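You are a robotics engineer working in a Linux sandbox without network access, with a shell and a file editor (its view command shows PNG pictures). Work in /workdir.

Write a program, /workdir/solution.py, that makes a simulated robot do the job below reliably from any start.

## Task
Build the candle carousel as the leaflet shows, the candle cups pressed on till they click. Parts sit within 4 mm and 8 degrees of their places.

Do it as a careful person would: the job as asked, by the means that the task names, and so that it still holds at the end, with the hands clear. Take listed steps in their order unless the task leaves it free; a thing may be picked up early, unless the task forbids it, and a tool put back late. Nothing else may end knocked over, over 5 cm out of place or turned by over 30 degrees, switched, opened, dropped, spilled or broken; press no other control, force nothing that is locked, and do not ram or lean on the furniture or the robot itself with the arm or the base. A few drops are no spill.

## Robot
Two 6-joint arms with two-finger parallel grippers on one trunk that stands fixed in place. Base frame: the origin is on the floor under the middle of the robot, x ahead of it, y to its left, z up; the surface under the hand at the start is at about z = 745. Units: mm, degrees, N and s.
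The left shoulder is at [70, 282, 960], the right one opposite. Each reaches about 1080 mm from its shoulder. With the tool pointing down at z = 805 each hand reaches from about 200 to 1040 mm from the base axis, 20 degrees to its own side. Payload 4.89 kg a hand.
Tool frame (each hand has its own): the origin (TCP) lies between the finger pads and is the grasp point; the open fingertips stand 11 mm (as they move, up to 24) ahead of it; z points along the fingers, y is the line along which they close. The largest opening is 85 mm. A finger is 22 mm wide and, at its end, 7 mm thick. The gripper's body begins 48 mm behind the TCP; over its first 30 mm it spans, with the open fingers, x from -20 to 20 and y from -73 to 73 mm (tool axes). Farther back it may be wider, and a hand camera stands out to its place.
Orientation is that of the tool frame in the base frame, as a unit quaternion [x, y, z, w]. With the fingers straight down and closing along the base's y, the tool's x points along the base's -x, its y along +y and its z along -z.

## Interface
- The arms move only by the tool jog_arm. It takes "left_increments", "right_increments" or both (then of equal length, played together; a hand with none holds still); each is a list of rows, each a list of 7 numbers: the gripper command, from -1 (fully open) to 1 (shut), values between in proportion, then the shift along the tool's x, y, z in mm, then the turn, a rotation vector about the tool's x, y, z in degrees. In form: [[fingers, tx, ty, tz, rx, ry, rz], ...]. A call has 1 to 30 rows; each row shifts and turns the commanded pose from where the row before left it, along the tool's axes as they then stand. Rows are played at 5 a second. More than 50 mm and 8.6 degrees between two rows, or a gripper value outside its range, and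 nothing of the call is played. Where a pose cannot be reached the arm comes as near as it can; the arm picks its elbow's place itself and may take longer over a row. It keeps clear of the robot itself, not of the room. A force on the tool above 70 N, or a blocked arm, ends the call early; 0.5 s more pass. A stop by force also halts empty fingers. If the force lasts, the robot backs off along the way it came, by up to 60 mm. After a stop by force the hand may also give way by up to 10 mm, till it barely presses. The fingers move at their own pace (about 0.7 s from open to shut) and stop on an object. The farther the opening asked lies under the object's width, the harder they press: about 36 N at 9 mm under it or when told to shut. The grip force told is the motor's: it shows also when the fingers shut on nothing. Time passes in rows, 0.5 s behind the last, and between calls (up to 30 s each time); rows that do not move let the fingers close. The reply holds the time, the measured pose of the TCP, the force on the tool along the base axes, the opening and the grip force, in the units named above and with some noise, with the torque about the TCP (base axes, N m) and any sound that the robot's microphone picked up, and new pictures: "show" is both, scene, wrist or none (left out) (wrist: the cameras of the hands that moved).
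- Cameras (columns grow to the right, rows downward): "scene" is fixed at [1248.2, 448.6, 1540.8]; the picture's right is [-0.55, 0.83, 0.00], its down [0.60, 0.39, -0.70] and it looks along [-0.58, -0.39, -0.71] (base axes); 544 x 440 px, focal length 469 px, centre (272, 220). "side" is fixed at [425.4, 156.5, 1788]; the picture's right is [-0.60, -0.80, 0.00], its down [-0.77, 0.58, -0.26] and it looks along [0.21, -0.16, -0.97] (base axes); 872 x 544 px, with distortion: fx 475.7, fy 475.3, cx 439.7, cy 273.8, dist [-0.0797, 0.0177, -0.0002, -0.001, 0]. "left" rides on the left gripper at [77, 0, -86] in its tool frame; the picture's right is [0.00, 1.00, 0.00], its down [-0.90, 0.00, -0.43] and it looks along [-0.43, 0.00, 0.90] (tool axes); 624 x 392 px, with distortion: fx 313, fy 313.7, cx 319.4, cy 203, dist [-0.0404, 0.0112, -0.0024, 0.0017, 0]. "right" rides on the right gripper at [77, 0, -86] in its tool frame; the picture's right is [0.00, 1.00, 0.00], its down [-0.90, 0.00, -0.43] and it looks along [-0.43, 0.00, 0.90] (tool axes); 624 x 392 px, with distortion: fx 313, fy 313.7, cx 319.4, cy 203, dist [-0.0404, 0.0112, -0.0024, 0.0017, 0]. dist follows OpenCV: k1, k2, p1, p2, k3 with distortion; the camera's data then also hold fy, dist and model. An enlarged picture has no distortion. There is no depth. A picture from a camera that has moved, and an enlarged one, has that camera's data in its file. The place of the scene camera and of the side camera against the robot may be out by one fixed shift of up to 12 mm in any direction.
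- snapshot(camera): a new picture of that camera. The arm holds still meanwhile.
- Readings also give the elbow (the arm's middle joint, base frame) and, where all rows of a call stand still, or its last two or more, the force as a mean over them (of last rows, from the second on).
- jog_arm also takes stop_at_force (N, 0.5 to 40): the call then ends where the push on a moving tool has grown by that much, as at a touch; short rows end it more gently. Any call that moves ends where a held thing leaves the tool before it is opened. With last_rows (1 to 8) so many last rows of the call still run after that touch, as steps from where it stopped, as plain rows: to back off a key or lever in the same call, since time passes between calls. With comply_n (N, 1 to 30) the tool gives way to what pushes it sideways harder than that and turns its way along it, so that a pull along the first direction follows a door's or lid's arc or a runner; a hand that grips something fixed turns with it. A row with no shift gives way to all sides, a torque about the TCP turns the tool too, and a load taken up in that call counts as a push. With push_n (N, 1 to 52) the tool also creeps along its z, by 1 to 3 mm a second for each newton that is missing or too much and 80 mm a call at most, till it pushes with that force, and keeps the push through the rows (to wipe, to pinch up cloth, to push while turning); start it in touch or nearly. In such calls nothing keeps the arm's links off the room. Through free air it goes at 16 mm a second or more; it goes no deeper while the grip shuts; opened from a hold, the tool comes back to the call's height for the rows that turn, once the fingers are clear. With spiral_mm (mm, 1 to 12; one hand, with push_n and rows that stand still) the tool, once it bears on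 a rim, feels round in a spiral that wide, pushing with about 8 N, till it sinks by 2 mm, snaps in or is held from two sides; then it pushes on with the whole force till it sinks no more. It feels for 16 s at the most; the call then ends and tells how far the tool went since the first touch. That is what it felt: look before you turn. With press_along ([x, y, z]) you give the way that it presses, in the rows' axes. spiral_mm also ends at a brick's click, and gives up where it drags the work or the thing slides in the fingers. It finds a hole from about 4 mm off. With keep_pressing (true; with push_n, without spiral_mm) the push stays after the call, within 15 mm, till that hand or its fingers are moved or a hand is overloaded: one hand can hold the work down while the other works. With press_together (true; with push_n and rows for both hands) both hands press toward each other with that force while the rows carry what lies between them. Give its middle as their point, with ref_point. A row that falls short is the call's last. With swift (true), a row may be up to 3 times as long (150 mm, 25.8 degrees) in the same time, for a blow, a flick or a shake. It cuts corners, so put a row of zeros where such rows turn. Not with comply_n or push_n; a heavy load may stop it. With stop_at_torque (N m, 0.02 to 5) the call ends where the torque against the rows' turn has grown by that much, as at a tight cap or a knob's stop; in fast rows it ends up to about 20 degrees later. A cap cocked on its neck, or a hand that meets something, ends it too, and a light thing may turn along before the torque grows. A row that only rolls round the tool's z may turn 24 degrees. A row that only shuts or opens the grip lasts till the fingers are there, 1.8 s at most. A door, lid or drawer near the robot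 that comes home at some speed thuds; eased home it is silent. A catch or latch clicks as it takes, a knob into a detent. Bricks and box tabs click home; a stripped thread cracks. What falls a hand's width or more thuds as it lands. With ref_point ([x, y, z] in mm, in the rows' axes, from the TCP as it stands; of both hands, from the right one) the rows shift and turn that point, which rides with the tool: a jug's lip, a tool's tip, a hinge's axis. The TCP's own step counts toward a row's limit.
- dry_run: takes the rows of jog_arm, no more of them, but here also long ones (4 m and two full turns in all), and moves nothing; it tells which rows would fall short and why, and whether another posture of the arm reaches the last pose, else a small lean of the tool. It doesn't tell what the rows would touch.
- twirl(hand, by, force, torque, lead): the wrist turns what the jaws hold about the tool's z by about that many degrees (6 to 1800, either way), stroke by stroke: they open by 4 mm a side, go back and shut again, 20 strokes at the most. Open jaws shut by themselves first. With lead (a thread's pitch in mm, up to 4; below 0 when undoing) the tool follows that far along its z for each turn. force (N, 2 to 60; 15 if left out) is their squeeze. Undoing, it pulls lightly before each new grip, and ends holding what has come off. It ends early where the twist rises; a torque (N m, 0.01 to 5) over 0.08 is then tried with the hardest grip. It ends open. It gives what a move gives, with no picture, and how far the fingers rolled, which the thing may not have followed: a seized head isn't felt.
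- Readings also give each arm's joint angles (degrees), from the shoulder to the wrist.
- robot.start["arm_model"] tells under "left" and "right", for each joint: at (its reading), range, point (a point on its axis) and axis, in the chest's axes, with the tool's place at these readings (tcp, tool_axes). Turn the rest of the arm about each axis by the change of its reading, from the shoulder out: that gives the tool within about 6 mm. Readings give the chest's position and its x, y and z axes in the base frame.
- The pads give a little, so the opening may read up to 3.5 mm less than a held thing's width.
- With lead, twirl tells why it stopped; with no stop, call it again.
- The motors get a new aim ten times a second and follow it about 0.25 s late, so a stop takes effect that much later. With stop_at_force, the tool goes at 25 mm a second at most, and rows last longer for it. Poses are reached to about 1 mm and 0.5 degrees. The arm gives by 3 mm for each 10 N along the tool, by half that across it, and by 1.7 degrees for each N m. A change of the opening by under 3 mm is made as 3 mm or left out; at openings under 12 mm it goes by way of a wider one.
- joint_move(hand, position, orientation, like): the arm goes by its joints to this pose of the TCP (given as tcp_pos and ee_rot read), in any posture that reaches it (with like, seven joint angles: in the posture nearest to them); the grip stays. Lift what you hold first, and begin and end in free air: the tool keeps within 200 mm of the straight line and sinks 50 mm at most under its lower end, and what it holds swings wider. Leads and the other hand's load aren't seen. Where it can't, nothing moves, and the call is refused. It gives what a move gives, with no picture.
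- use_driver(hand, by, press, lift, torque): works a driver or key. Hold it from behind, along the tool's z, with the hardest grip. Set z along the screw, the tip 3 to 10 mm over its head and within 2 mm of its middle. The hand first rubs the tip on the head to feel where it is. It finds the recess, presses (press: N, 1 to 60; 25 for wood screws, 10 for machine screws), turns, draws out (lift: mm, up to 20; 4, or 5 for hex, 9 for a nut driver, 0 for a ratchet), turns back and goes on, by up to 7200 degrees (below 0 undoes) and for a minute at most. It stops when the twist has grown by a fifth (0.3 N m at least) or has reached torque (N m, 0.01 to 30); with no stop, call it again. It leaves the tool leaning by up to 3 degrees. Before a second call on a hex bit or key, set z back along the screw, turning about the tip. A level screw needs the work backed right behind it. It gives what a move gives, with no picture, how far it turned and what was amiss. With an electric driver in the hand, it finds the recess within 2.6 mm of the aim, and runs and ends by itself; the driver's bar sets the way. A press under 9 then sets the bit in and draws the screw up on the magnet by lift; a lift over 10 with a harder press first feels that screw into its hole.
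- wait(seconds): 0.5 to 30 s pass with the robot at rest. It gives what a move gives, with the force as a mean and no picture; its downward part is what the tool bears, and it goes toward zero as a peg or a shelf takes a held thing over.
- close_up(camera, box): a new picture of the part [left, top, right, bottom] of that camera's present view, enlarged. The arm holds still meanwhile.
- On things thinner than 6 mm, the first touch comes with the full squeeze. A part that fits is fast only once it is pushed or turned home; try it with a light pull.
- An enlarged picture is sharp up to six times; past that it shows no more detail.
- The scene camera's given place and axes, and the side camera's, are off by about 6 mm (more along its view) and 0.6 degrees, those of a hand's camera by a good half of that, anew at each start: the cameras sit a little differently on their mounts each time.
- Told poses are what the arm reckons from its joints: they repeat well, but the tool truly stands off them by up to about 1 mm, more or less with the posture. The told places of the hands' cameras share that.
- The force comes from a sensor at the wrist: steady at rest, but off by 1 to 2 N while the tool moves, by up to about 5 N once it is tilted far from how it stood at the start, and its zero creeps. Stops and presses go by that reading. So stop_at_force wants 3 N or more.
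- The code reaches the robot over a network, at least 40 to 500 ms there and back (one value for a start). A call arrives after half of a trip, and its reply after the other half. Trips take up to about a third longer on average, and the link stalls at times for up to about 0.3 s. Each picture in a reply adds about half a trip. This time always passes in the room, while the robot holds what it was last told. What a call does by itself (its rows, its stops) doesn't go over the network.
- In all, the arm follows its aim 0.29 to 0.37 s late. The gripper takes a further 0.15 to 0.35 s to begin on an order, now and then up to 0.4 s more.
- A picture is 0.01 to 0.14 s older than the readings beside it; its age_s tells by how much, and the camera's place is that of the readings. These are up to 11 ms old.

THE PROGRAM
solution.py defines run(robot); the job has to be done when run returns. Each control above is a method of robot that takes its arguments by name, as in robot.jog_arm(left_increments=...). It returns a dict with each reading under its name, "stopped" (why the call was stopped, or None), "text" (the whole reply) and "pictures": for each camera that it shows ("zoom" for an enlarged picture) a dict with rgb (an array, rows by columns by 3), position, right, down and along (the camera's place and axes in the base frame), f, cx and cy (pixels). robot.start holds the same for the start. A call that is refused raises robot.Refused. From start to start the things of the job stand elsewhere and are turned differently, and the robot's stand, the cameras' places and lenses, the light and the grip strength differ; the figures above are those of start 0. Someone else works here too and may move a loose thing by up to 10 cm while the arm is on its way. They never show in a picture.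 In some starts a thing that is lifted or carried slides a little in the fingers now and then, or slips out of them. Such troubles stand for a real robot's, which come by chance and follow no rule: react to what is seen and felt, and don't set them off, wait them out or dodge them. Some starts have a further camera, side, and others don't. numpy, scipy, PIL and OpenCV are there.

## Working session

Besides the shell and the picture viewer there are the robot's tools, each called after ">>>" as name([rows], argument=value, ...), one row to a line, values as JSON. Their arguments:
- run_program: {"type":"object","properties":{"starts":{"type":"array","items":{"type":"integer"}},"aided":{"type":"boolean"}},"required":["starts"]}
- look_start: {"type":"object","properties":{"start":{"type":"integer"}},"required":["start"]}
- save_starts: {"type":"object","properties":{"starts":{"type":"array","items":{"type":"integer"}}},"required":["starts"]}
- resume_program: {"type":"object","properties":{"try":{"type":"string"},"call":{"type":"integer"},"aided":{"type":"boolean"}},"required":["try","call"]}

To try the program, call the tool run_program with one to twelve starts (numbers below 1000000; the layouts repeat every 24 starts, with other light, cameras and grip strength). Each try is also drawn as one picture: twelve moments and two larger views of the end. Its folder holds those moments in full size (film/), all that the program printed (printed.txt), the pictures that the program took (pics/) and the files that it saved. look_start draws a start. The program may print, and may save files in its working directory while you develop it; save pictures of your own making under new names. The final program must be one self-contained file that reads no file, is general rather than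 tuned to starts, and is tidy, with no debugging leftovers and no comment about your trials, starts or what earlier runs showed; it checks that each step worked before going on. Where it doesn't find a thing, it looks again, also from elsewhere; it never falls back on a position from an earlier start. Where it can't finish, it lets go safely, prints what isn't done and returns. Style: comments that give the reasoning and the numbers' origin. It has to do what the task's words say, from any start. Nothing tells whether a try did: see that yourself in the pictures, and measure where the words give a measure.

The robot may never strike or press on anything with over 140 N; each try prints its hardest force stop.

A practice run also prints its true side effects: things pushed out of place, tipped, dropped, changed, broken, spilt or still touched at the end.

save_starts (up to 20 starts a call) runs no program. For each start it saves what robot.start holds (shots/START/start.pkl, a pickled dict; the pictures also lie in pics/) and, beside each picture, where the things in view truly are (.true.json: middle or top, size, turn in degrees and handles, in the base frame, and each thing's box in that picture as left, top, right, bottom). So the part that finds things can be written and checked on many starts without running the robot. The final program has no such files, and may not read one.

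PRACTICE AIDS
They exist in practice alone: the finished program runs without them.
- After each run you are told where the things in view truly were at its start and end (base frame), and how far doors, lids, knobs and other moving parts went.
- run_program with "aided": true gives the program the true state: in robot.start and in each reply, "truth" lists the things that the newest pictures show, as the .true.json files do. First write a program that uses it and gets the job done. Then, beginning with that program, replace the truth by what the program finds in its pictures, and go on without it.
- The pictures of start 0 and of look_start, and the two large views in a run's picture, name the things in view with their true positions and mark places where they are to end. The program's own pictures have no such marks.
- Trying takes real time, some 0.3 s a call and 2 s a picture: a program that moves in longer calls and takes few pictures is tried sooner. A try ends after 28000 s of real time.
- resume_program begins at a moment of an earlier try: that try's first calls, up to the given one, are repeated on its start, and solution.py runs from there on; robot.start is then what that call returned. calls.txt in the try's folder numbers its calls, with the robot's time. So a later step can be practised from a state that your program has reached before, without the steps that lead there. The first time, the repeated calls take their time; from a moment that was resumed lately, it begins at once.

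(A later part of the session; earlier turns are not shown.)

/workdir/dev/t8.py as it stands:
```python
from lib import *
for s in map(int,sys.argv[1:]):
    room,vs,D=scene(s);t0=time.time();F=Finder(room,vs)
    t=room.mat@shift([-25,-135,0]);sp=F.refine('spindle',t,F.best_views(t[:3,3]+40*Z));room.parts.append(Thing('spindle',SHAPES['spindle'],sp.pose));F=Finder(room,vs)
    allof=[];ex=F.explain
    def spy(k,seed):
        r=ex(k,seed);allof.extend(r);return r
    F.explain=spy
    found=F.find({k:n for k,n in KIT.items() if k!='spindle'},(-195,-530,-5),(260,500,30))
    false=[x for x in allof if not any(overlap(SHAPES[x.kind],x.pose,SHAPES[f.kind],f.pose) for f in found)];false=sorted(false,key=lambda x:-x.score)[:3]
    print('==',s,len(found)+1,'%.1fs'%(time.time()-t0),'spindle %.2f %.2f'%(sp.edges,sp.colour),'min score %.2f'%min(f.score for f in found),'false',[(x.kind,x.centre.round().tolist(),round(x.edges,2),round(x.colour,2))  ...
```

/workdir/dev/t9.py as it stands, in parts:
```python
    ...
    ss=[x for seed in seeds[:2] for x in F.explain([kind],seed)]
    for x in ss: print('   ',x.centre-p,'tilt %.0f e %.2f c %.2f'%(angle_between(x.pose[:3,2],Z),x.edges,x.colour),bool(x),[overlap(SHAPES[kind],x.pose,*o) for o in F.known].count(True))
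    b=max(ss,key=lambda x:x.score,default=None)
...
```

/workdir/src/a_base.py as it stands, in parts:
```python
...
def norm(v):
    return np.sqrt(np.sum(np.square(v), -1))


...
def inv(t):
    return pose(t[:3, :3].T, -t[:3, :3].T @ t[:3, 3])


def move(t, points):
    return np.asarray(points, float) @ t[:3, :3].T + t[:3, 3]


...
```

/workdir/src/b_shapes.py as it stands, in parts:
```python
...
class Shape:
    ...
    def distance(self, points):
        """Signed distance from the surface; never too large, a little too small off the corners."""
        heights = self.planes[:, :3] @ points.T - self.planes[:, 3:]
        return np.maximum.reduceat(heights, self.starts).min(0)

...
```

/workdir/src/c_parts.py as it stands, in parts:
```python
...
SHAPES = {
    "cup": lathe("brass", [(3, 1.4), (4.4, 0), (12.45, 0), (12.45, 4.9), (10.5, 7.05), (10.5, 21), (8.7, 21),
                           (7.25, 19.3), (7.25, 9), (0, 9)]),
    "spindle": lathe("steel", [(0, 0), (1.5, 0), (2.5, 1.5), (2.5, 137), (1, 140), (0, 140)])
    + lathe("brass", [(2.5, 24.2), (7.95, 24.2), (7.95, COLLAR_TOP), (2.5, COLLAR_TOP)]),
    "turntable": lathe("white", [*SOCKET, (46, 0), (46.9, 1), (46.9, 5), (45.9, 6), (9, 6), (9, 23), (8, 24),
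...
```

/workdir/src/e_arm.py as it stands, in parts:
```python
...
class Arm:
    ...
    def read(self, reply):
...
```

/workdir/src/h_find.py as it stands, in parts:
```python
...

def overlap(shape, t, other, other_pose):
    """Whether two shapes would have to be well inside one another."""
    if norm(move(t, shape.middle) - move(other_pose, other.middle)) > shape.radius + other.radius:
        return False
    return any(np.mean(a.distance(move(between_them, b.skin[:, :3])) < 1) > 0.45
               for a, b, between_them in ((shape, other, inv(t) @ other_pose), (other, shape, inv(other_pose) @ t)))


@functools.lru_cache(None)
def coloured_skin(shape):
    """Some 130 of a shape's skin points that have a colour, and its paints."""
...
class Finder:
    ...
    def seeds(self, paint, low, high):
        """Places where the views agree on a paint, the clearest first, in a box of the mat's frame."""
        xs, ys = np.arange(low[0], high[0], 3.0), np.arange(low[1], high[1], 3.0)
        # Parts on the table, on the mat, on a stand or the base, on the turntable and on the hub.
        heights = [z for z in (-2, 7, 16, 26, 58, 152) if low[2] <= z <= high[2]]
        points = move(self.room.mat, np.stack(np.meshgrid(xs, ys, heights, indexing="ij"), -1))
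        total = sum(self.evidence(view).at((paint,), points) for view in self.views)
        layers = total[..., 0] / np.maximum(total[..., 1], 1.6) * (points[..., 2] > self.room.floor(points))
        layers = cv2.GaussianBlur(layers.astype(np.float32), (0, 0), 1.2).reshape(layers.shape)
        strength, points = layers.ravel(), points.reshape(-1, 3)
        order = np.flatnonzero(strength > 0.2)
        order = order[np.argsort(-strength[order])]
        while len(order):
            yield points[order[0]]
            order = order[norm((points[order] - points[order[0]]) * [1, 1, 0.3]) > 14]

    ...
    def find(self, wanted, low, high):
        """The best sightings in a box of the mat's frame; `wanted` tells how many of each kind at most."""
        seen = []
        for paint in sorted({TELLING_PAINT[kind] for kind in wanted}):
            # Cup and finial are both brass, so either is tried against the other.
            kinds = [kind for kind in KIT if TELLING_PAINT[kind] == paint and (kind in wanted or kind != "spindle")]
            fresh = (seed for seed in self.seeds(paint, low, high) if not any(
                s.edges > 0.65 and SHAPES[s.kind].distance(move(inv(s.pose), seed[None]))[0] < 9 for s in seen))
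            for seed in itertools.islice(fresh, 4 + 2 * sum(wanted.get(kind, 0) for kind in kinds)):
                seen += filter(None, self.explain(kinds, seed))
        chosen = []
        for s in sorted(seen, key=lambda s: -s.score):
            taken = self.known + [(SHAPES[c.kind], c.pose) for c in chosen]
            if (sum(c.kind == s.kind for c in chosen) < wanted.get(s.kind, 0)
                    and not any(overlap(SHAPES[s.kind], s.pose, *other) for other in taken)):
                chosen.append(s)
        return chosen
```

```bash
cd /workdir && python3 - <<'E'
p='src/h_find.py';s=open(p).read()
s=s.replace('''        layers = total[..., 0] / np.maximum(total[..., 1], 1.6) * (points''','''        # Another part's paint in front of the place gives -0.3, and is not to count against it.
        layers = (total[..., 0] + 0.3 * total[..., 1]) / np.maximum(total[..., 1], 1.6) * (points''').replace("strength > 0.2)","strength > 0.36)")
i=s.index("def overlap");j=s.index("@functools.lru_cache(None)\ndef coloured")
s=s[:i]+'''def overlap(shape, t, other, other_pose, slack):
    """Whether half of one shape lies inside the other, or within `slack` mm of it."""
    if norm(move(t, shape.middle) - move(other_pose, other.middle)) > shape.radius + other.radius:
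        return False
    return any(np.mean(a.distance(move(frame, b.skin[:, :3])) < slack) > 0.5
               for a, b, frame in ((shape, other, inv(t) @ other_pose), (other, shape, inv(other_pose) @ t)))


'''+s[j:]
i=s.index("            taken = self.known");j=s.index("                chosen.append(s)")
s=s[:i]+'''            taken = [(*other, 1) for other in self.known] + [(SHAPES[c.kind], c.pose, 5) for c in chosen]
            if (sum(c.kind == s.kind for c in chosen) < wanted.get(s.kind, 0)
                    and not any(overlap(SHAPES[s.kind], s.pose, *other) for other in taken)):
'''+s[j:]
s=s.replace("s.edges > 0.65 and","s.edges > 0.6 and").replace("4 + 2 * sum(wanted","4 + 3 * sum(wanted")
open(p,'w').write(s)
E
cd dev; sed -i 's/SHAPES\[f.kind\],f.pose) for f in found)/SHAPES[f.kind],f.pose,5) for f in found)/' t8.py; sed -i 's/x.pose,\*o) for/x.pose,*o,1) for/' t9.py
export OMP_NUM_THREADS=1 OPENBLAS_NUM_THREADS=1; (python3 t8.py 96 100 102 106 110 > /tmp/o1 &  python3 t8.py 111 113 114 117 >/tmp/o2; wait); cat /tmp/o1 /tmp/o2 | sed 's/np.float64//g' | grep -v cups;python3 t9.py 114,cup,628,12,757 110,tree,971,-63,756 | cut -c1-160
```

```text
== 96 19 26.3s spindle 0.71 0.58 min score 0.83 false [('vane', [957.0, -180.0, 759.0], (0.41), (0.39)), ('vane', [944.0, -167.0, 777.0], (0.27), (0.51)), ('vane', [948.0, -162.0, 780.0], (0.26), (0.44))]
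== 100 18 21.2s spindle 0.83 0.57 min score 0.91 false [('vane', [791.0, -526.0, 766.0], (0.27), (0.54)), ('vane', [794.0, -522.0, 766.0], (0.28), (0.45)), ('vane', [891.0, 270.0, 770.0], (0.31), (0.38))]
   MISSING candle [645.0, -180.0, 782.0] tilt 0
== 102 19 22.2s spindle 0.82 0.60 min score 0.73 false [('candle', [777.0, -586.0, 767.0], (0.29), (0.52)), ('candle', [779.0, -585.0, 760.0], (0.25), (0.54)), ('vane', [405.0, -722.0, 782.0], (0.24), (0.56))]
== 106 19 22.0s spindle 0.69 0.47 min score 0.81 false [('vane', [924.0, -278.0, 784.0], (0.38), (0.39)), ('vane', [621.0, 164.0, 761.0], (0.35), (0.44)), ('candle', [620.0, 326.0, 778.0], (0.36), (0.36))]
== 110 19 19.8s spindle 0.75 0.45 min score 0.85 false [('vane', [642.0, -212.0, 765.0], (0.22), (0.39)), ('vane', [647.0, -225.0, 765.0], (0.2), (0.35)), ('vane', [641.0, -220.0, 764.0], (0.16), (0.43))]
== 111 19 23.5s spindle 0.80 0.48 min score 0.95 false [('vane', [852.0, -413.0, 768.0], (0.21), (0.5)), ('vane', [629.0, -218.0, 765.0], (0.19), (0.49)), ('candle', [932.0, 338.0, 774.0], (0.23), (0.4))]
== 113 19 21.6s spindle 0.67 0.44 min score 0.81 false [('vane', [623.0, 125.0, 777.0], (0.39), (0.36)), ('vane', [619.0, 116.0, 780.0], (0.38), (0.38)), ('vane', [618.0, 115.0, 783.0], (0.35), (0.42))]
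== 114 19 19.6s spindle 0.71 0.54 min score 0.79 false [('vane', [628.0, -304.0, 762.0], (0.31), (0.53)), ('candle', [957.0, 190.0, 762.0], (0.27), (0.32)), ('vane', [623.0, 456.0, 760.0], (0.1), (0.62))]
== 117 19 20.6s spindle 0.73 0.47 min score 0.86 false [('vane', [814.0, -276.0, 770.0], (0.31), (0.5)), ('vane', [630.0, 137.0, 764.0], (0.36), (0.28)), ('vane', [630.0, 137.0, 764.0], (0.36), (0.27))]
114,cup,628,12,757 seeds [array([ 5., -1., -5.]), array([-4., 11.,  4.]), array([ -7., -10.,   4.])]
    [-0.96 -0.32 -0.  ] tilt 11 e 0.43 c 0.52 False 0
    [2.27 0.78 1.78] tilt 88 e 0.40 c 0.50 False 0
    [ 2.05 -1.27  1.25] tilt 89 e 0.40 c 0.44 False 0
    [ 1.09 -0.61 -1.32] tilt 174 e 0.43 c 0.50 False 0
    [-0.91 -0.44  0.21] tilt 12 e 0.43 c 0.54 False 0
    [2.27 0.85 1.87] tilt 87 e 0.40 c 0.50 False 0
    [-0.56  1.69 -0.52] tilt 90 e 0.28 c 0.49 False 0
    [ 0.92 -0.65 -1.34] tilt 175 e 0.44 c 0.49 False 0
110,tree,971,-63,756 seeds [array([-1.,  2.,  5.]), array([14.,  2., -4.])]
    [-6.54 -5.04 13.21] tilt 12 e 0.23 c 0.29 False 0
    [ 0.09  0.23 -1.43] tilt 90 e 0.69 c 0.42 True 0
    [ 0.26  0.22 -1.49] tilt 90 e 0.71 c 0.44 True 0
    [-6.16 -5.01 13.08] tilt 13 e 0.23 c 0.31 False 0
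    [ 0.24  0.24 -1.47] tilt 90 e 0.70 c 0.43 True 0
    [-1.3   0.18 -1.3 ] tilt 96 e 0.41 c 0.42 False 0
```

View /workdir/tmp/a.png

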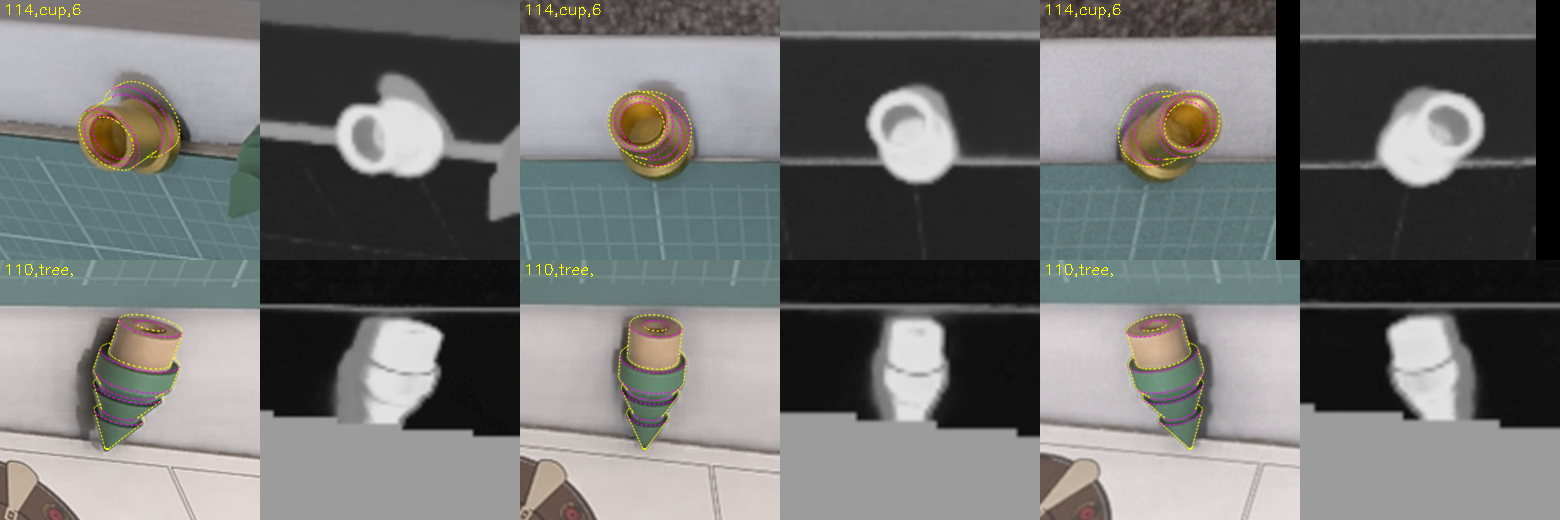

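```bash
cd /workdir && ls -la . src dev && wc -l src/*.py && cat src/a_base.py src/b_shapes.py src/c_parts.py
```

```text
.:
total 108
drwxr-xr-x  9 agent agent  4096 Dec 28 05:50 .
drwxr-xr-x 22 root  root   4096 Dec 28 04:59 ..
drwxr-xr-x  2 agent agent  4096 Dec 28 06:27 dev
-rw-r--r--  1 agent agent  1513 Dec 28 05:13 meas.py
-rw-r--r--  1 agent agent   843 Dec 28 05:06 mont.py
drwxr-xr-x  2 agent agent  4096 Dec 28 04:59 pics
drwxr-xr-x 23 agent agent  4096 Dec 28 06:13 runs
drwxr-xr-x 38 agent agent  4096 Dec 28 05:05 shots
-rw-r--r--  1 agent agent 58822 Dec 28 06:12 solution.py
drwxr-xr-x  2 agent agent  4096 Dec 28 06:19 src
drwxr-xr-x  3 agent agent  4096 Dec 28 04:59 start0
-rw-r--r--  1 agent agent   760 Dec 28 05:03 tab.py
drwxr-xr-x  2 agent agent  4096 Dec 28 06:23 tmp

dev:
total 152
drwxr-xr-x 2 agent agent 4096 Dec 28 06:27 .
drwxr-xr-x 9 agent agent 4096 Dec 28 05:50 ..
-rw-r--r-- 1 agent agent  186 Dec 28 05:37 build.py
-rw-r--r-- 1 agent agent 3999 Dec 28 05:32 bundle.py
-rw-r--r-- 1 agent agent  956 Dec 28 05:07 e1.py
-rw-r--r-- 1 agent agent 1897 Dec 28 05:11 e2.py
-rw-r--r-- 1 agent agent 1219 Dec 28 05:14 e3.py
-rw-r--r-- 1 agent agent 2389 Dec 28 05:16 e4.py
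-rw-r--r-- 1 agent agent 2531 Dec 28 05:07 explib.py
-rw-r--r-- 1 agent agent 1402 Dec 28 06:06 fake.py
-rw-r--r-- 1 agent agent 1908 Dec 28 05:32 geo.py
-rw-r--r-- 1 agent agent 2921 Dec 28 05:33 geo2.py
-rw-r--r-- 1 agent agent 2167 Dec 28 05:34 geo3.py
-rw-r--r-- 1 agent agent 2086 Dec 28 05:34 geo4.py
-rw-r--r-- 1 agent agent 2744 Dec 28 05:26 kin.py
-rw-r--r-- 1 agent agent 3858 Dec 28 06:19 lib.py
-rw-r--r-- 1 agent agent  292 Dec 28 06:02 m1.py
-rw-r--r-- 1 agent agent  481 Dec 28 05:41 sv.py
-rw-r--r-- 1 agent agent  345 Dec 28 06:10 t1.py
-rw-r--r-- 1 agent agent  242 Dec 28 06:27 t10.py
-rw-r--r-- 1 agent agent  996 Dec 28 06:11 t2.py
-rw-r--r-- 1 agent agent  760 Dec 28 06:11 t3.py
-rw-r--r-- 1 agent agent 1219 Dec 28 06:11 t4.py
-rw-r--r-- 1 agent agent 3132 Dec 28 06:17 t5.py
-rw-r--r-- 1 agent agent 1383 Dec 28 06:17 t6.py
-rw-r--r-- 1 agent agent  534 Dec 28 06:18 t7.py
-rw-r--r-- 1 agent agent  954 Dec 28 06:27 t8.py
-rw-r--r-- 1 agent agent 1355 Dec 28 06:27 t9.py
-rw-r--r-- 1 agent agent  534 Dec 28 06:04 t_mat.py
-rw-r--r-- 1 agent agent  776 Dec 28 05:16 testkin.py
-rw-r--r-- 1 agent agent  512 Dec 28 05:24 util.py
-rw-r--r-- 1 agent agent 1506 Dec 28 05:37 x1.py
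-rw-r--r-- 1 agent agent 2623 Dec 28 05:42 x2.py
-rw-r--r-- 1 agent agent 4105 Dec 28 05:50 x3.py
-rw-r--r-- 1 agent agent 4349 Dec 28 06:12 x4.py
-rw-r--r-- 1 agent agent 3505 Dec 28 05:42 xlib.py

src:
total 88
drwxr-xr-x 2 agent agent  4096 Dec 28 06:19 .
drwxr-xr-x 9 agent agent  4096 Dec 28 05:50 ..
-rw-r--r-- 1 agent agent  2663 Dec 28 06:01 a_base.py
-rw-r--r-- 1 agent agent  7622 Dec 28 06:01 b_shapes.py
-rw-r--r-- 1 agent agent  5989 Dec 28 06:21 c_parts.py
-rw-r--r-- 1 agent agent  8737 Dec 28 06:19 d_vision.py
-rw-r--r-- 1 agent agent 10329 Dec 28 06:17 e_arm.py
-rw-r--r-- 1 agent agent 10285 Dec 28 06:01 f_room.py
-rw-r--r-- 1 agent agent  5707 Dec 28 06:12 g_layout.py
-rw-r--r-- 1 agent agent 12553 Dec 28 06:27 h_find.py
   99 src/a_base.py
  157 src/b_shapes.py
  109 src/c_parts.py
  184 src/d_vision.py
  197 src/e_arm.py
  202 src/f_room.py
  101 src/g_layout.py
  209 src/h_find.py
 1258 total
import functools
import itertools

import cv2
import numpy as np
from scipy.spatial import ConvexHull
from scipy.spatial.transform import Rotation

X, Y, Z = np.eye(3)


# ---------------------------------------------------------------------------------------------
# Poses: 4 x 4 matrices, in mm. Angles are in degrees unless a comment says otherwise.
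# ---------------------------------------------------------------------------------------------

def norm(v):
    return np.sqrt(np.sum(np.square(v), -1))


def unit(v):
    v = np.asarray(v, float)
    return v / np.maximum(norm(v), 1e-9)[..., None]


def pose(rot=np.eye(3), at=(0, 0, 0)):
    t = np.eye(4)
    t[:3, :3], t[:3, 3] = rot, at
    return t


def shift(v):
    return pose(at=v)


def turn(axis, angle):
    """The pose that turns about an axis through the origin."""
    return pose(cv2.Rodrigues(unit(axis) * np.radians(angle))[0])


def inv(t):
    return pose(t[:3, :3].T, -t[:3, :3].T @ t[:3, 3])


def move(t, points):
    return np.asarray(points, float) @ t[:3, :3].T + t[:3, 3]


def move_each(poses, points):
    """The points as each of a stack of poses moves them."""
    return points @ poses[:, :3, :3].transpose(0, 2, 1) + poses[:, None, :3, 3]


def turn_about(point, axis, angle):
    return shift(point) @ turn(axis, angle) @ shift(-np.asarray(point, float))


def rotvec(rot):
    """Rotation vector, in radians."""
    return Rotation.from_matrix(rot[..., :3, :3]).as_rotvec()


def angle_between(a, b):
    return np.degrees(np.arccos(np.clip(np.sum(unit(a) * unit(b), -1), -1, 1)))


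def swing(a, b):
    """The smallest turn that takes direction a to direction b."""
    axis = np.cross(a, b)
    if norm(axis) < 1e-9:
        axis = np.cross(a, X if abs(unit(a)[0]) < 0.9 else Y)
    return turn(axis, angle_between(a, b))


def heading(v):
    return np.degrees(np.arctan2(v[..., 1], v[..., 0]))


def wrap(angle, period=360.0):
    return (angle + period / 2) % period - period / 2


def ring(radius, angle, z=0.0):
    a = np.radians(angle)
    return np.stack(np.broadcast_arrays(radius * np.cos(a), radius * np.sin(a), z), -1).astype(float)


def skew(v):
    return np.cross(np.eye(3), v)


def nudged(t, step, pivot):
    """Pose t, shifted by step[:3] and turned by step[3:] (radians) about a pivot."""
    rot = cv2.Rodrigues(np.asarray(step[3:], float))[0]
    return pose(rot @ t[:3, :3], rot @ (t[:3, 3] - pivot) + pivot + step[:3])


def offset(t, ref, point=(0, 0, 0)):
    """How far pose t stands off ref: the shift of one of its points, then the turn in radians."""
    return np.r_[move(t, point) - move(ref, point), rotvec(t[:3, :3] @ ref[:3, :3].T)]


# ---------------------------------------------------------------------------------------------
# Shapes: what is needed of a rigid thing to find it in a picture and to keep clear of it.
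# ---------------------------------------------------------------------------------------------

class Shape:
    """A union of convex solids.

    solids: for each, rows (outward normal, distance from the origin).
    edges:  rows (point, tangent, the normals of the two faces that meet there, 1 if it is a crease,
            the radius if they are strips of one curved face). With no crease it shows only on the outline.
    skin:   rows (point, normal) spread over the surface, with the name of its colour in paint.
    """

    def __init__(self, solids, edges, skin, paint):
        self.solids, self.edges, self.skin, self.paint = solids, edges, skin, paint
        self.planes = np.vstack(solids)
        self.starts = np.cumsum([0] + [len(s) for s in solids[:-1]])
        self.points = np.vstack([edges[edges[:, 12] > 0, :3], skin[:, :3]])
        self.corners = self.points[ConvexHull(self.points).vertices]
        self.low, self.high = self.points.min(0), self.points.max(0)
        self.middle = (self.low + self.high) / 2
        self.radius = norm(self.corners - self.middle).max()

    def __add__(self, other):
        return Shape(self.solids + other.solids, np.vstack([self.edges, other.edges]),
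                     np.vstack([self.skin, other.skin]), np.r_[self.paint, other.paint])

    def placed(self, t):
        rot = t[:3, :3].T
        solids = [np.c_[s[:, :3] @ rot, s[:, 3] + s[:, :3] @ rot @ t[:3, 3]] for s in self.solids]
        e = self.edges
        edges = np.c_[move(t, e[:, :3]), e[:, 3:6] @ rot, e[:, 6:9] @ rot, e[:, 9:12] @ rot, e[:, 12:]]
        return Shape(solids, edges, np.c_[move(t, self.skin[:, :3]), self.skin[:, 3:] @ rot], self.paint)

    def distance(self, points):
        """Signed distance from the surface; never too large, a little too small off the corners."""
        heights = self.planes[:, :3] @ points.T - self.planes[:, 3:]
        return np.maximum.reduceat(heights, self.starts).min(0)

    def nearest(self, groups, cap):
        """For each group of points, the distance of the nearest one, or cap if that is less."""
        group, index = np.nonzero(np.all((groups > self.low - cap) & (groups < self.high + cap), -1))
        least = np.full(len(groups), float(cap))
        if len(group):
            np.minimum.at(least, group, self.distance(groups[group, index]))
        return least

    def hides(self, points, eye, grow=-0.3):
        """Which points have this shape between them and the eye.

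        The first 2.5 mm of a ray don't count, so the rim of a bore shows although solids have no bores.
        """
        rays = eye - points
        heights = self.planes[:, :3] @ points.T - self.planes[:, 3:] - grow
        rates = self.planes[:, :3] @ unit(rays).T + 1e-12
        crossing = -heights / rates
        enter = np.maximum.reduceat(np.where(rates < 0, crossing, 2.5), self.starts)
        leave = np.minimum.reduceat(np.where(rates > 0, crossing, norm(rays)), self.starts)
        return (leave > enter).any(0)

    def showing(self, eye):
        """The edges on the outline and the creases between faces turned to the eye.

        Gives their points, their tangents and weights: a crease counts half, as the light may hide it.
        """
        rays = eye - self.edges[:, :3]
        first = np.einsum("ij,ij->i", rays, self.edges[:, 6:9])
        second = np.einsum("ij,ij->i", rays, self.edges[:, 9:12])
        outline = first * second < 0
        keep = outline | (first > 0) & (self.edges[:, 12] > 0)
        e, first, second, outline = self.edges[keep], first[keep], second[keep], outline[keep]
        # On a curved face the outline runs where the normal is square to the ray, between two strips.
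        between = np.where(outline, first / (first - second + 1e-12) - 0.5, 0) * e[:, 13]
        return e[:, :3] + between[:, None] * (e[:, 9:12] - e[:, 6:9]), e[:, 3:6], np.where(outline, 1.0, 0.5)


def along(a, b, step):
    """Points at most a step apart on the line from a to b."""
    n = int(np.ceil(norm(b - a) / step))
    return a + (np.arange(n)[:, None] + 0.5) / n * (b - a)


def edge_rows(points, tangent, first, second, crease, radius=0.0):
    return np.c_[np.hstack(np.broadcast_arrays(points, tangent, first, second)),
                 np.tile([crease, radius], (len(points), 1))]


def lathe(colour, profile, step=1.5):
    """A turned piece. Its profile (radius, height) runs from the bottom, up the outside and in at the top."""
    profile = np.array(profile, float)
    normals = unit(np.diff(profile, axis=0)[:, ::-1] * [1, -1])
    solids, edges, skin = [], [], []

    def circle(radius, spacing, least):
        n = max(least, int(2 * np.pi * radius / spacing))
        return np.arange(n) * 360 / n

    for a, b, n in zip(profile, profile[1:], normals):
        if b[1] > a[1]:
            sides = ring(n[0], np.arange(0, 360, 15), n[1])
            solids.append(np.vstack([np.c_[sides, np.full(24, n @ a)], [0, 0, -1, -a[1]], [0, 0, 1, b[1]]]))
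            az = np.arange(0, 360, 10)
            for r, z in along(a, b, step):
                edges.append(edge_rows(ring(r, az, z), ring(-n[1], az, n[0]),
                                       ring(n[0], az - 5, n[1]), ring(n[0], az + 5, n[1]), 0, r / n[0]))
        if b[1] >= a[1]:
            for r, z in along(a, b, 2 * step):
                az = circle(r, 2 * step, 8)
                skin.append(np.c_[ring(r, az, z), ring(n[0], az, n[1])])
    for (r, z), n1, n2 in zip(profile[1:], normals, normals[1:]):
        az = circle(r, step, 16)
        edges.append(edge_rows(ring(r, az, z), ring(1, az + 90), ring(n1[0], az, n1[1]), ring(n2[0], az, n2[1]),
                               angle_between(n1, n2) > 30))
    skin = np.vstack(skin)
    return Shape(solids, np.vstack(edges), skin, np.full(len(skin), colour))


def hull(colour, points, step=1.5):
    """The convex piece that has these corners."""
    points = np.array(points, float)
    h = ConvexHull(points)
    edges, skin = [], []
    for i, (face, others) in enumerate(zip(h.simplices, h.neighbors)):
        normal = h.equations[i, :3]
        for k, j in enumerate(others):
            bend = angle_between(normal, h.equations[j, :3])
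            a, b = points[np.delete(face, k)]
            if j > i and bend > 0.5:
                edges.append(edge_rows(along(a, b, step), unit(b - a), normal, h.equations[j, :3], bend > 30))
        a, b, c = points[face]
        n = int(np.ceil(norm(np.cross(b - a, c - a)) / (8 * step * step)))
        # Steps of these two irrational lengths spread any number of points evenly over a square.
        uv = (0.3 + np.arange(n)[:, None] * [0.7549, 0.5698]) % 1
        uv = np.where(uv.sum(1, keepdims=True) > 1, 1 - uv, uv)
        skin.append(np.c_[a + uv @ [b - a, c - a], np.tile(normal, (n, 1))])
    skin = np.vstack(skin)
    planes = np.unique(np.round(h.equations * [1, 1, 1, -1], 5) + 0.0, axis=0)
    return Shape([planes], np.vstack(edges), skin, np.full(len(skin), colour))


def corners(xs, ys, zs):
    return list(itertools.product(xs, ys, zs))


def box(colour, xs, ys, zs, step=1.5):
    return hull(colour, corners(xs, ys, zs), step)


def join(shapes):
    return sum(shapes[1:], shapes[0])


def around(shape, radius, count):
    """Copies of a shape, evenly spaced on a circle; the first stands on the x axis."""
    return join([shape.placed(turn(Z, 360 * k / count) @ shift(radius * X)) for k in range(count)])


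# ---------------------------------------------------------------------------------------------
# The kit, the workplace and the gripper. Sizes were measured in enlarged pictures. A part's
# origin is the middle of its underside, as it sits in the carousel, with z up.
# ---------------------------------------------------------------------------------------------

def peg(colour, radius, foot, top):
    return lathe(colour, [(0, foot), (radius, foot), (radius, top - 1), (radius - 1, top), (0, top)])


def tab(foot):
    """The flat peg that takes a vane: 7.5 x 4 mm, 12 high, tapered at the top."""
    return hull("wood", corners((-3.75, 3.75), (-2, 2), (foot, foot + 10))
                + corners((-2.9, 2.9), (-1.2, 1.2), [foot + 11.6]))


def make_vane():
    """A block with an upright slot, and a blade along x that is pitched by 28 degrees."""
    block = box("beige", (-7.55, 7.55), (-5.55, 5.55), (0, 15))
    mouths = []
    for z, normal, x, y in ((15, Z, 4.05, 2.1), (0, -Z, 4.8, 2.9)):  # The lower mouth has a lead-in.
        rim = np.array([(x, y, z), (-x, y, z), (-x, -y, z), (x, -y, z)])
        mouths += [edge_rows(along(a, b, 1.0), unit(b - a), normal, normal, 1)
                   for a, b in zip(rim, np.roll(rim, 1, 0))]
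    block = Shape(block.solids, np.vstack([block.edges, *mouths]), block.skin, block.paint)
    outline = [(7.55, 5.2), (53.9, 17), (56.8, 16.7), (59.3, 15.1), (63.2, 8.9), (65.2, 2.9)]
    blade = hull("beige", [p for x, y in outline for p in corners([x], (-y, y), (-0.85, 0.85))])
    return block + blade.placed(shift(8 * Z) @ turn(X, 28))


PIN_CIRCLE, PEG_CIRCLE, TAB_CIRCLE = 74.0, 33.0, 37.0
BASE_TOP, BUSH_TOP, COLLAR_TOP = 17.9, 39.8, 27.3
SOCKET = [(2.6, 1.4), (4, 0)]  # The chamfered mouth of the hole that goes over a 5 mm peg.

BASE = join([
    lathe("brown", [(0, 0), (93, 0), (93, 10.7), (88, 13.4), (88, BASE_TOP), (0, BASE_TOP)], 3),
    lathe("brass", [(0, BASE_TOP), (8.95, BASE_TOP), (8.95, 38.8), (7.95, BUSH_TOP), (4.1, BUSH_TOP),
                    (2.7, 38.4), (2.7, BASE_TOP)]),
    around(peg("brass", 2.92, BASE_TOP, 23.8), PIN_CIRCLE, 3)])

SHAPES = {
    "cup": lathe("brass", [(3, 1.4), (4.4, 0), (12.45, 0), (12.45, 4.9), (10.5, 7.05), (10.5, 21), (8.7, 21),
                           (7.25, 19.3), (7.25, 9), (0, 9)]),
    "spindle": lathe("steel", [(0, 0), (1.5, 0), (2.5, 1.5), (2.5, 137), (1, 140), (0, 140)])
    + lathe("brass", [(2.5, 24.2), (7.95, 24.2), (7.95, COLLAR_TOP), (2.5, COLLAR_TOP)]),
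    "turntable": lathe("white", [*SOCKET, (46, 0), (46.9, 1), (46.9, 5), (45.9, 6), (9, 6), (9, 23), (8, 24),
                                 (2.6, 24), (2.6, 2)], 2) + around(peg("wood", 2.4, 6, 14.9), PEG_CIRCLE, 3),
    "tree": lathe("wood", [*SOCKET, (8.5, 0), (8.5, 12), (0, 12)])
    + lathe("green", [(8.5, 12), (10.9, 12), (10.9, 20), (8, 24.3), (9.7, 24.9), (5.2, 34.1), (7.1, 34.9),
                      (0.55, 49), (0, 49)]),
    "candle": lathe("red", [(0, 0), (5.9, 0), (6.9, 1), (6.9, 46), (2.45, 56), (0, 56)])
    + lathe("white", [(0, 56), (0.8, 56), (0.8, 61.8), (0, 61.8)]),
    "hub": join([lathe("brown", [*SOCKET, (45, 0), (45.85, 0.9), (45.85, 5), (44.9, 6), (9.9, 6), (9.9, 23.5),
                                 (9.4, 24), (2.4, 24)], 2),
                 peg("brass", 2.4, 24, 32), around(tab(6), TAB_CIRCLE, 6)]),
    "vane": make_vane(),
    "finial": lathe("brass", [*SOCKET, (8.3, 0), (9, 0.7), (9, 11), (4.65, 14.1), (7.25, 19.2), (0.55, 32), (0, 32)]),
}

KIT = {"cup": 3, "spindle": 1, "turntable": 1, "tree": 3, "candle": 3, "hub": 1, "vane": 6, "finial": 1}
PEG_PERIOD = {"turntable": 120, "hub": 60}

RING = lathe("wood", [(7.3, 0), (14.2, 0), (14.2, 10), (8.3, 10), (7.3, 9), (7.3, 0)])
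STAND = box("wood", (-9, 9), (-8, 8), (0, 10)) + tab(10)
HOLDER = lathe("wood", [(0, 0), (9.5, 0), (9.5, 18), (4, 18), (4, 0)])

# The workplace, in the frame of the cutting mat: the origin is the middle of its top, x points away
# from the robot. The empty stands and rings are fixed to the mat; the table stands between two walls.
MAT_THICKNESS = 9.0
TABLE_HEIGHT = 745.0
BASE_ON_MAT = shift([20, 0, 0])
MAT = box("teal", (-150, 150), (-420, 420), (-MAT_THICKNESS, 0), 6)
FIXTURES = ([(RING, shift([-35, y, 0])) for y in (135, 185, 235)]
            + [(STAND, shift([45, side * y, 0])) for side in (-1, 1) for y in (150, 220, 290)]
            + [(HOLDER, shift([-25, -135, 0]))])
TABLE = box("white", (-195, 700), (-590, 570), (-50, -MAT_THICKNESS), 100)
WALLS = join([box("white", (-1500, 900), (-900, -582), (-800, 1200), 200),
              box("white", (-420, 900), (558, 900), (-800, 1200), 200),
              box("white", (-1500, -420), (650, 900), (-800, 1200), 200)])


def fingertip(opening):
    """How far the fingertips stand ahead of the TCP; they swing on links 57.2 mm long."""
    return -33 + np.sqrt(57.2 ** 2 - (opening / 2 - 5.5) ** 2)


PAD = box("black", (-11, 11), (0, 7.5), (-38, 0), 3)
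FINGER = join([PAD, hull("black", corners((-7.5, 7.5), [7.5], (-2, -38)) + corners((-7.5, 7.5), [14], (-6, -38)), 3)])
PALM = join([box("black", (-19.5, 19.5), (-42, 42), (-100, -48), 6),
             lathe("black", [(0, -200), (40, -200), (40, -95), (0, -95)], 8),
             box("black", (66, 98), (-16, 16), (-119, -82), 6),  # the camera
             box("black", (35, 70), (-10, 10), (-122, -95), 6),  # its stalk
             box("black", (-57, -28), (-22, 22), (-123, -84), 6)])


@functools.lru_cache(None)
def fingers(opening):
    """Both fingers with their links, in the tool's frame."""
    y, z = opening / 2, fingertip(opening)
    links = [(y, z - 38), (y + 17, z - 35), (y + 33, z - 44), (y + 33, z - 52),
             (65 + opening / 12, -68 - opening / 4), (58, -80 - opening / 6), (8, -60)]
    side = FINGER.placed(shift([0, y, z])) + hull("black", [(x, *p) for p in links for x in (-19.5, 19.5)], 4)
    return side + side.placed(turn(Z, 180))


@functools.lru_cache(None)
def gripper(opening):
    return fingers(opening) + PALM
```

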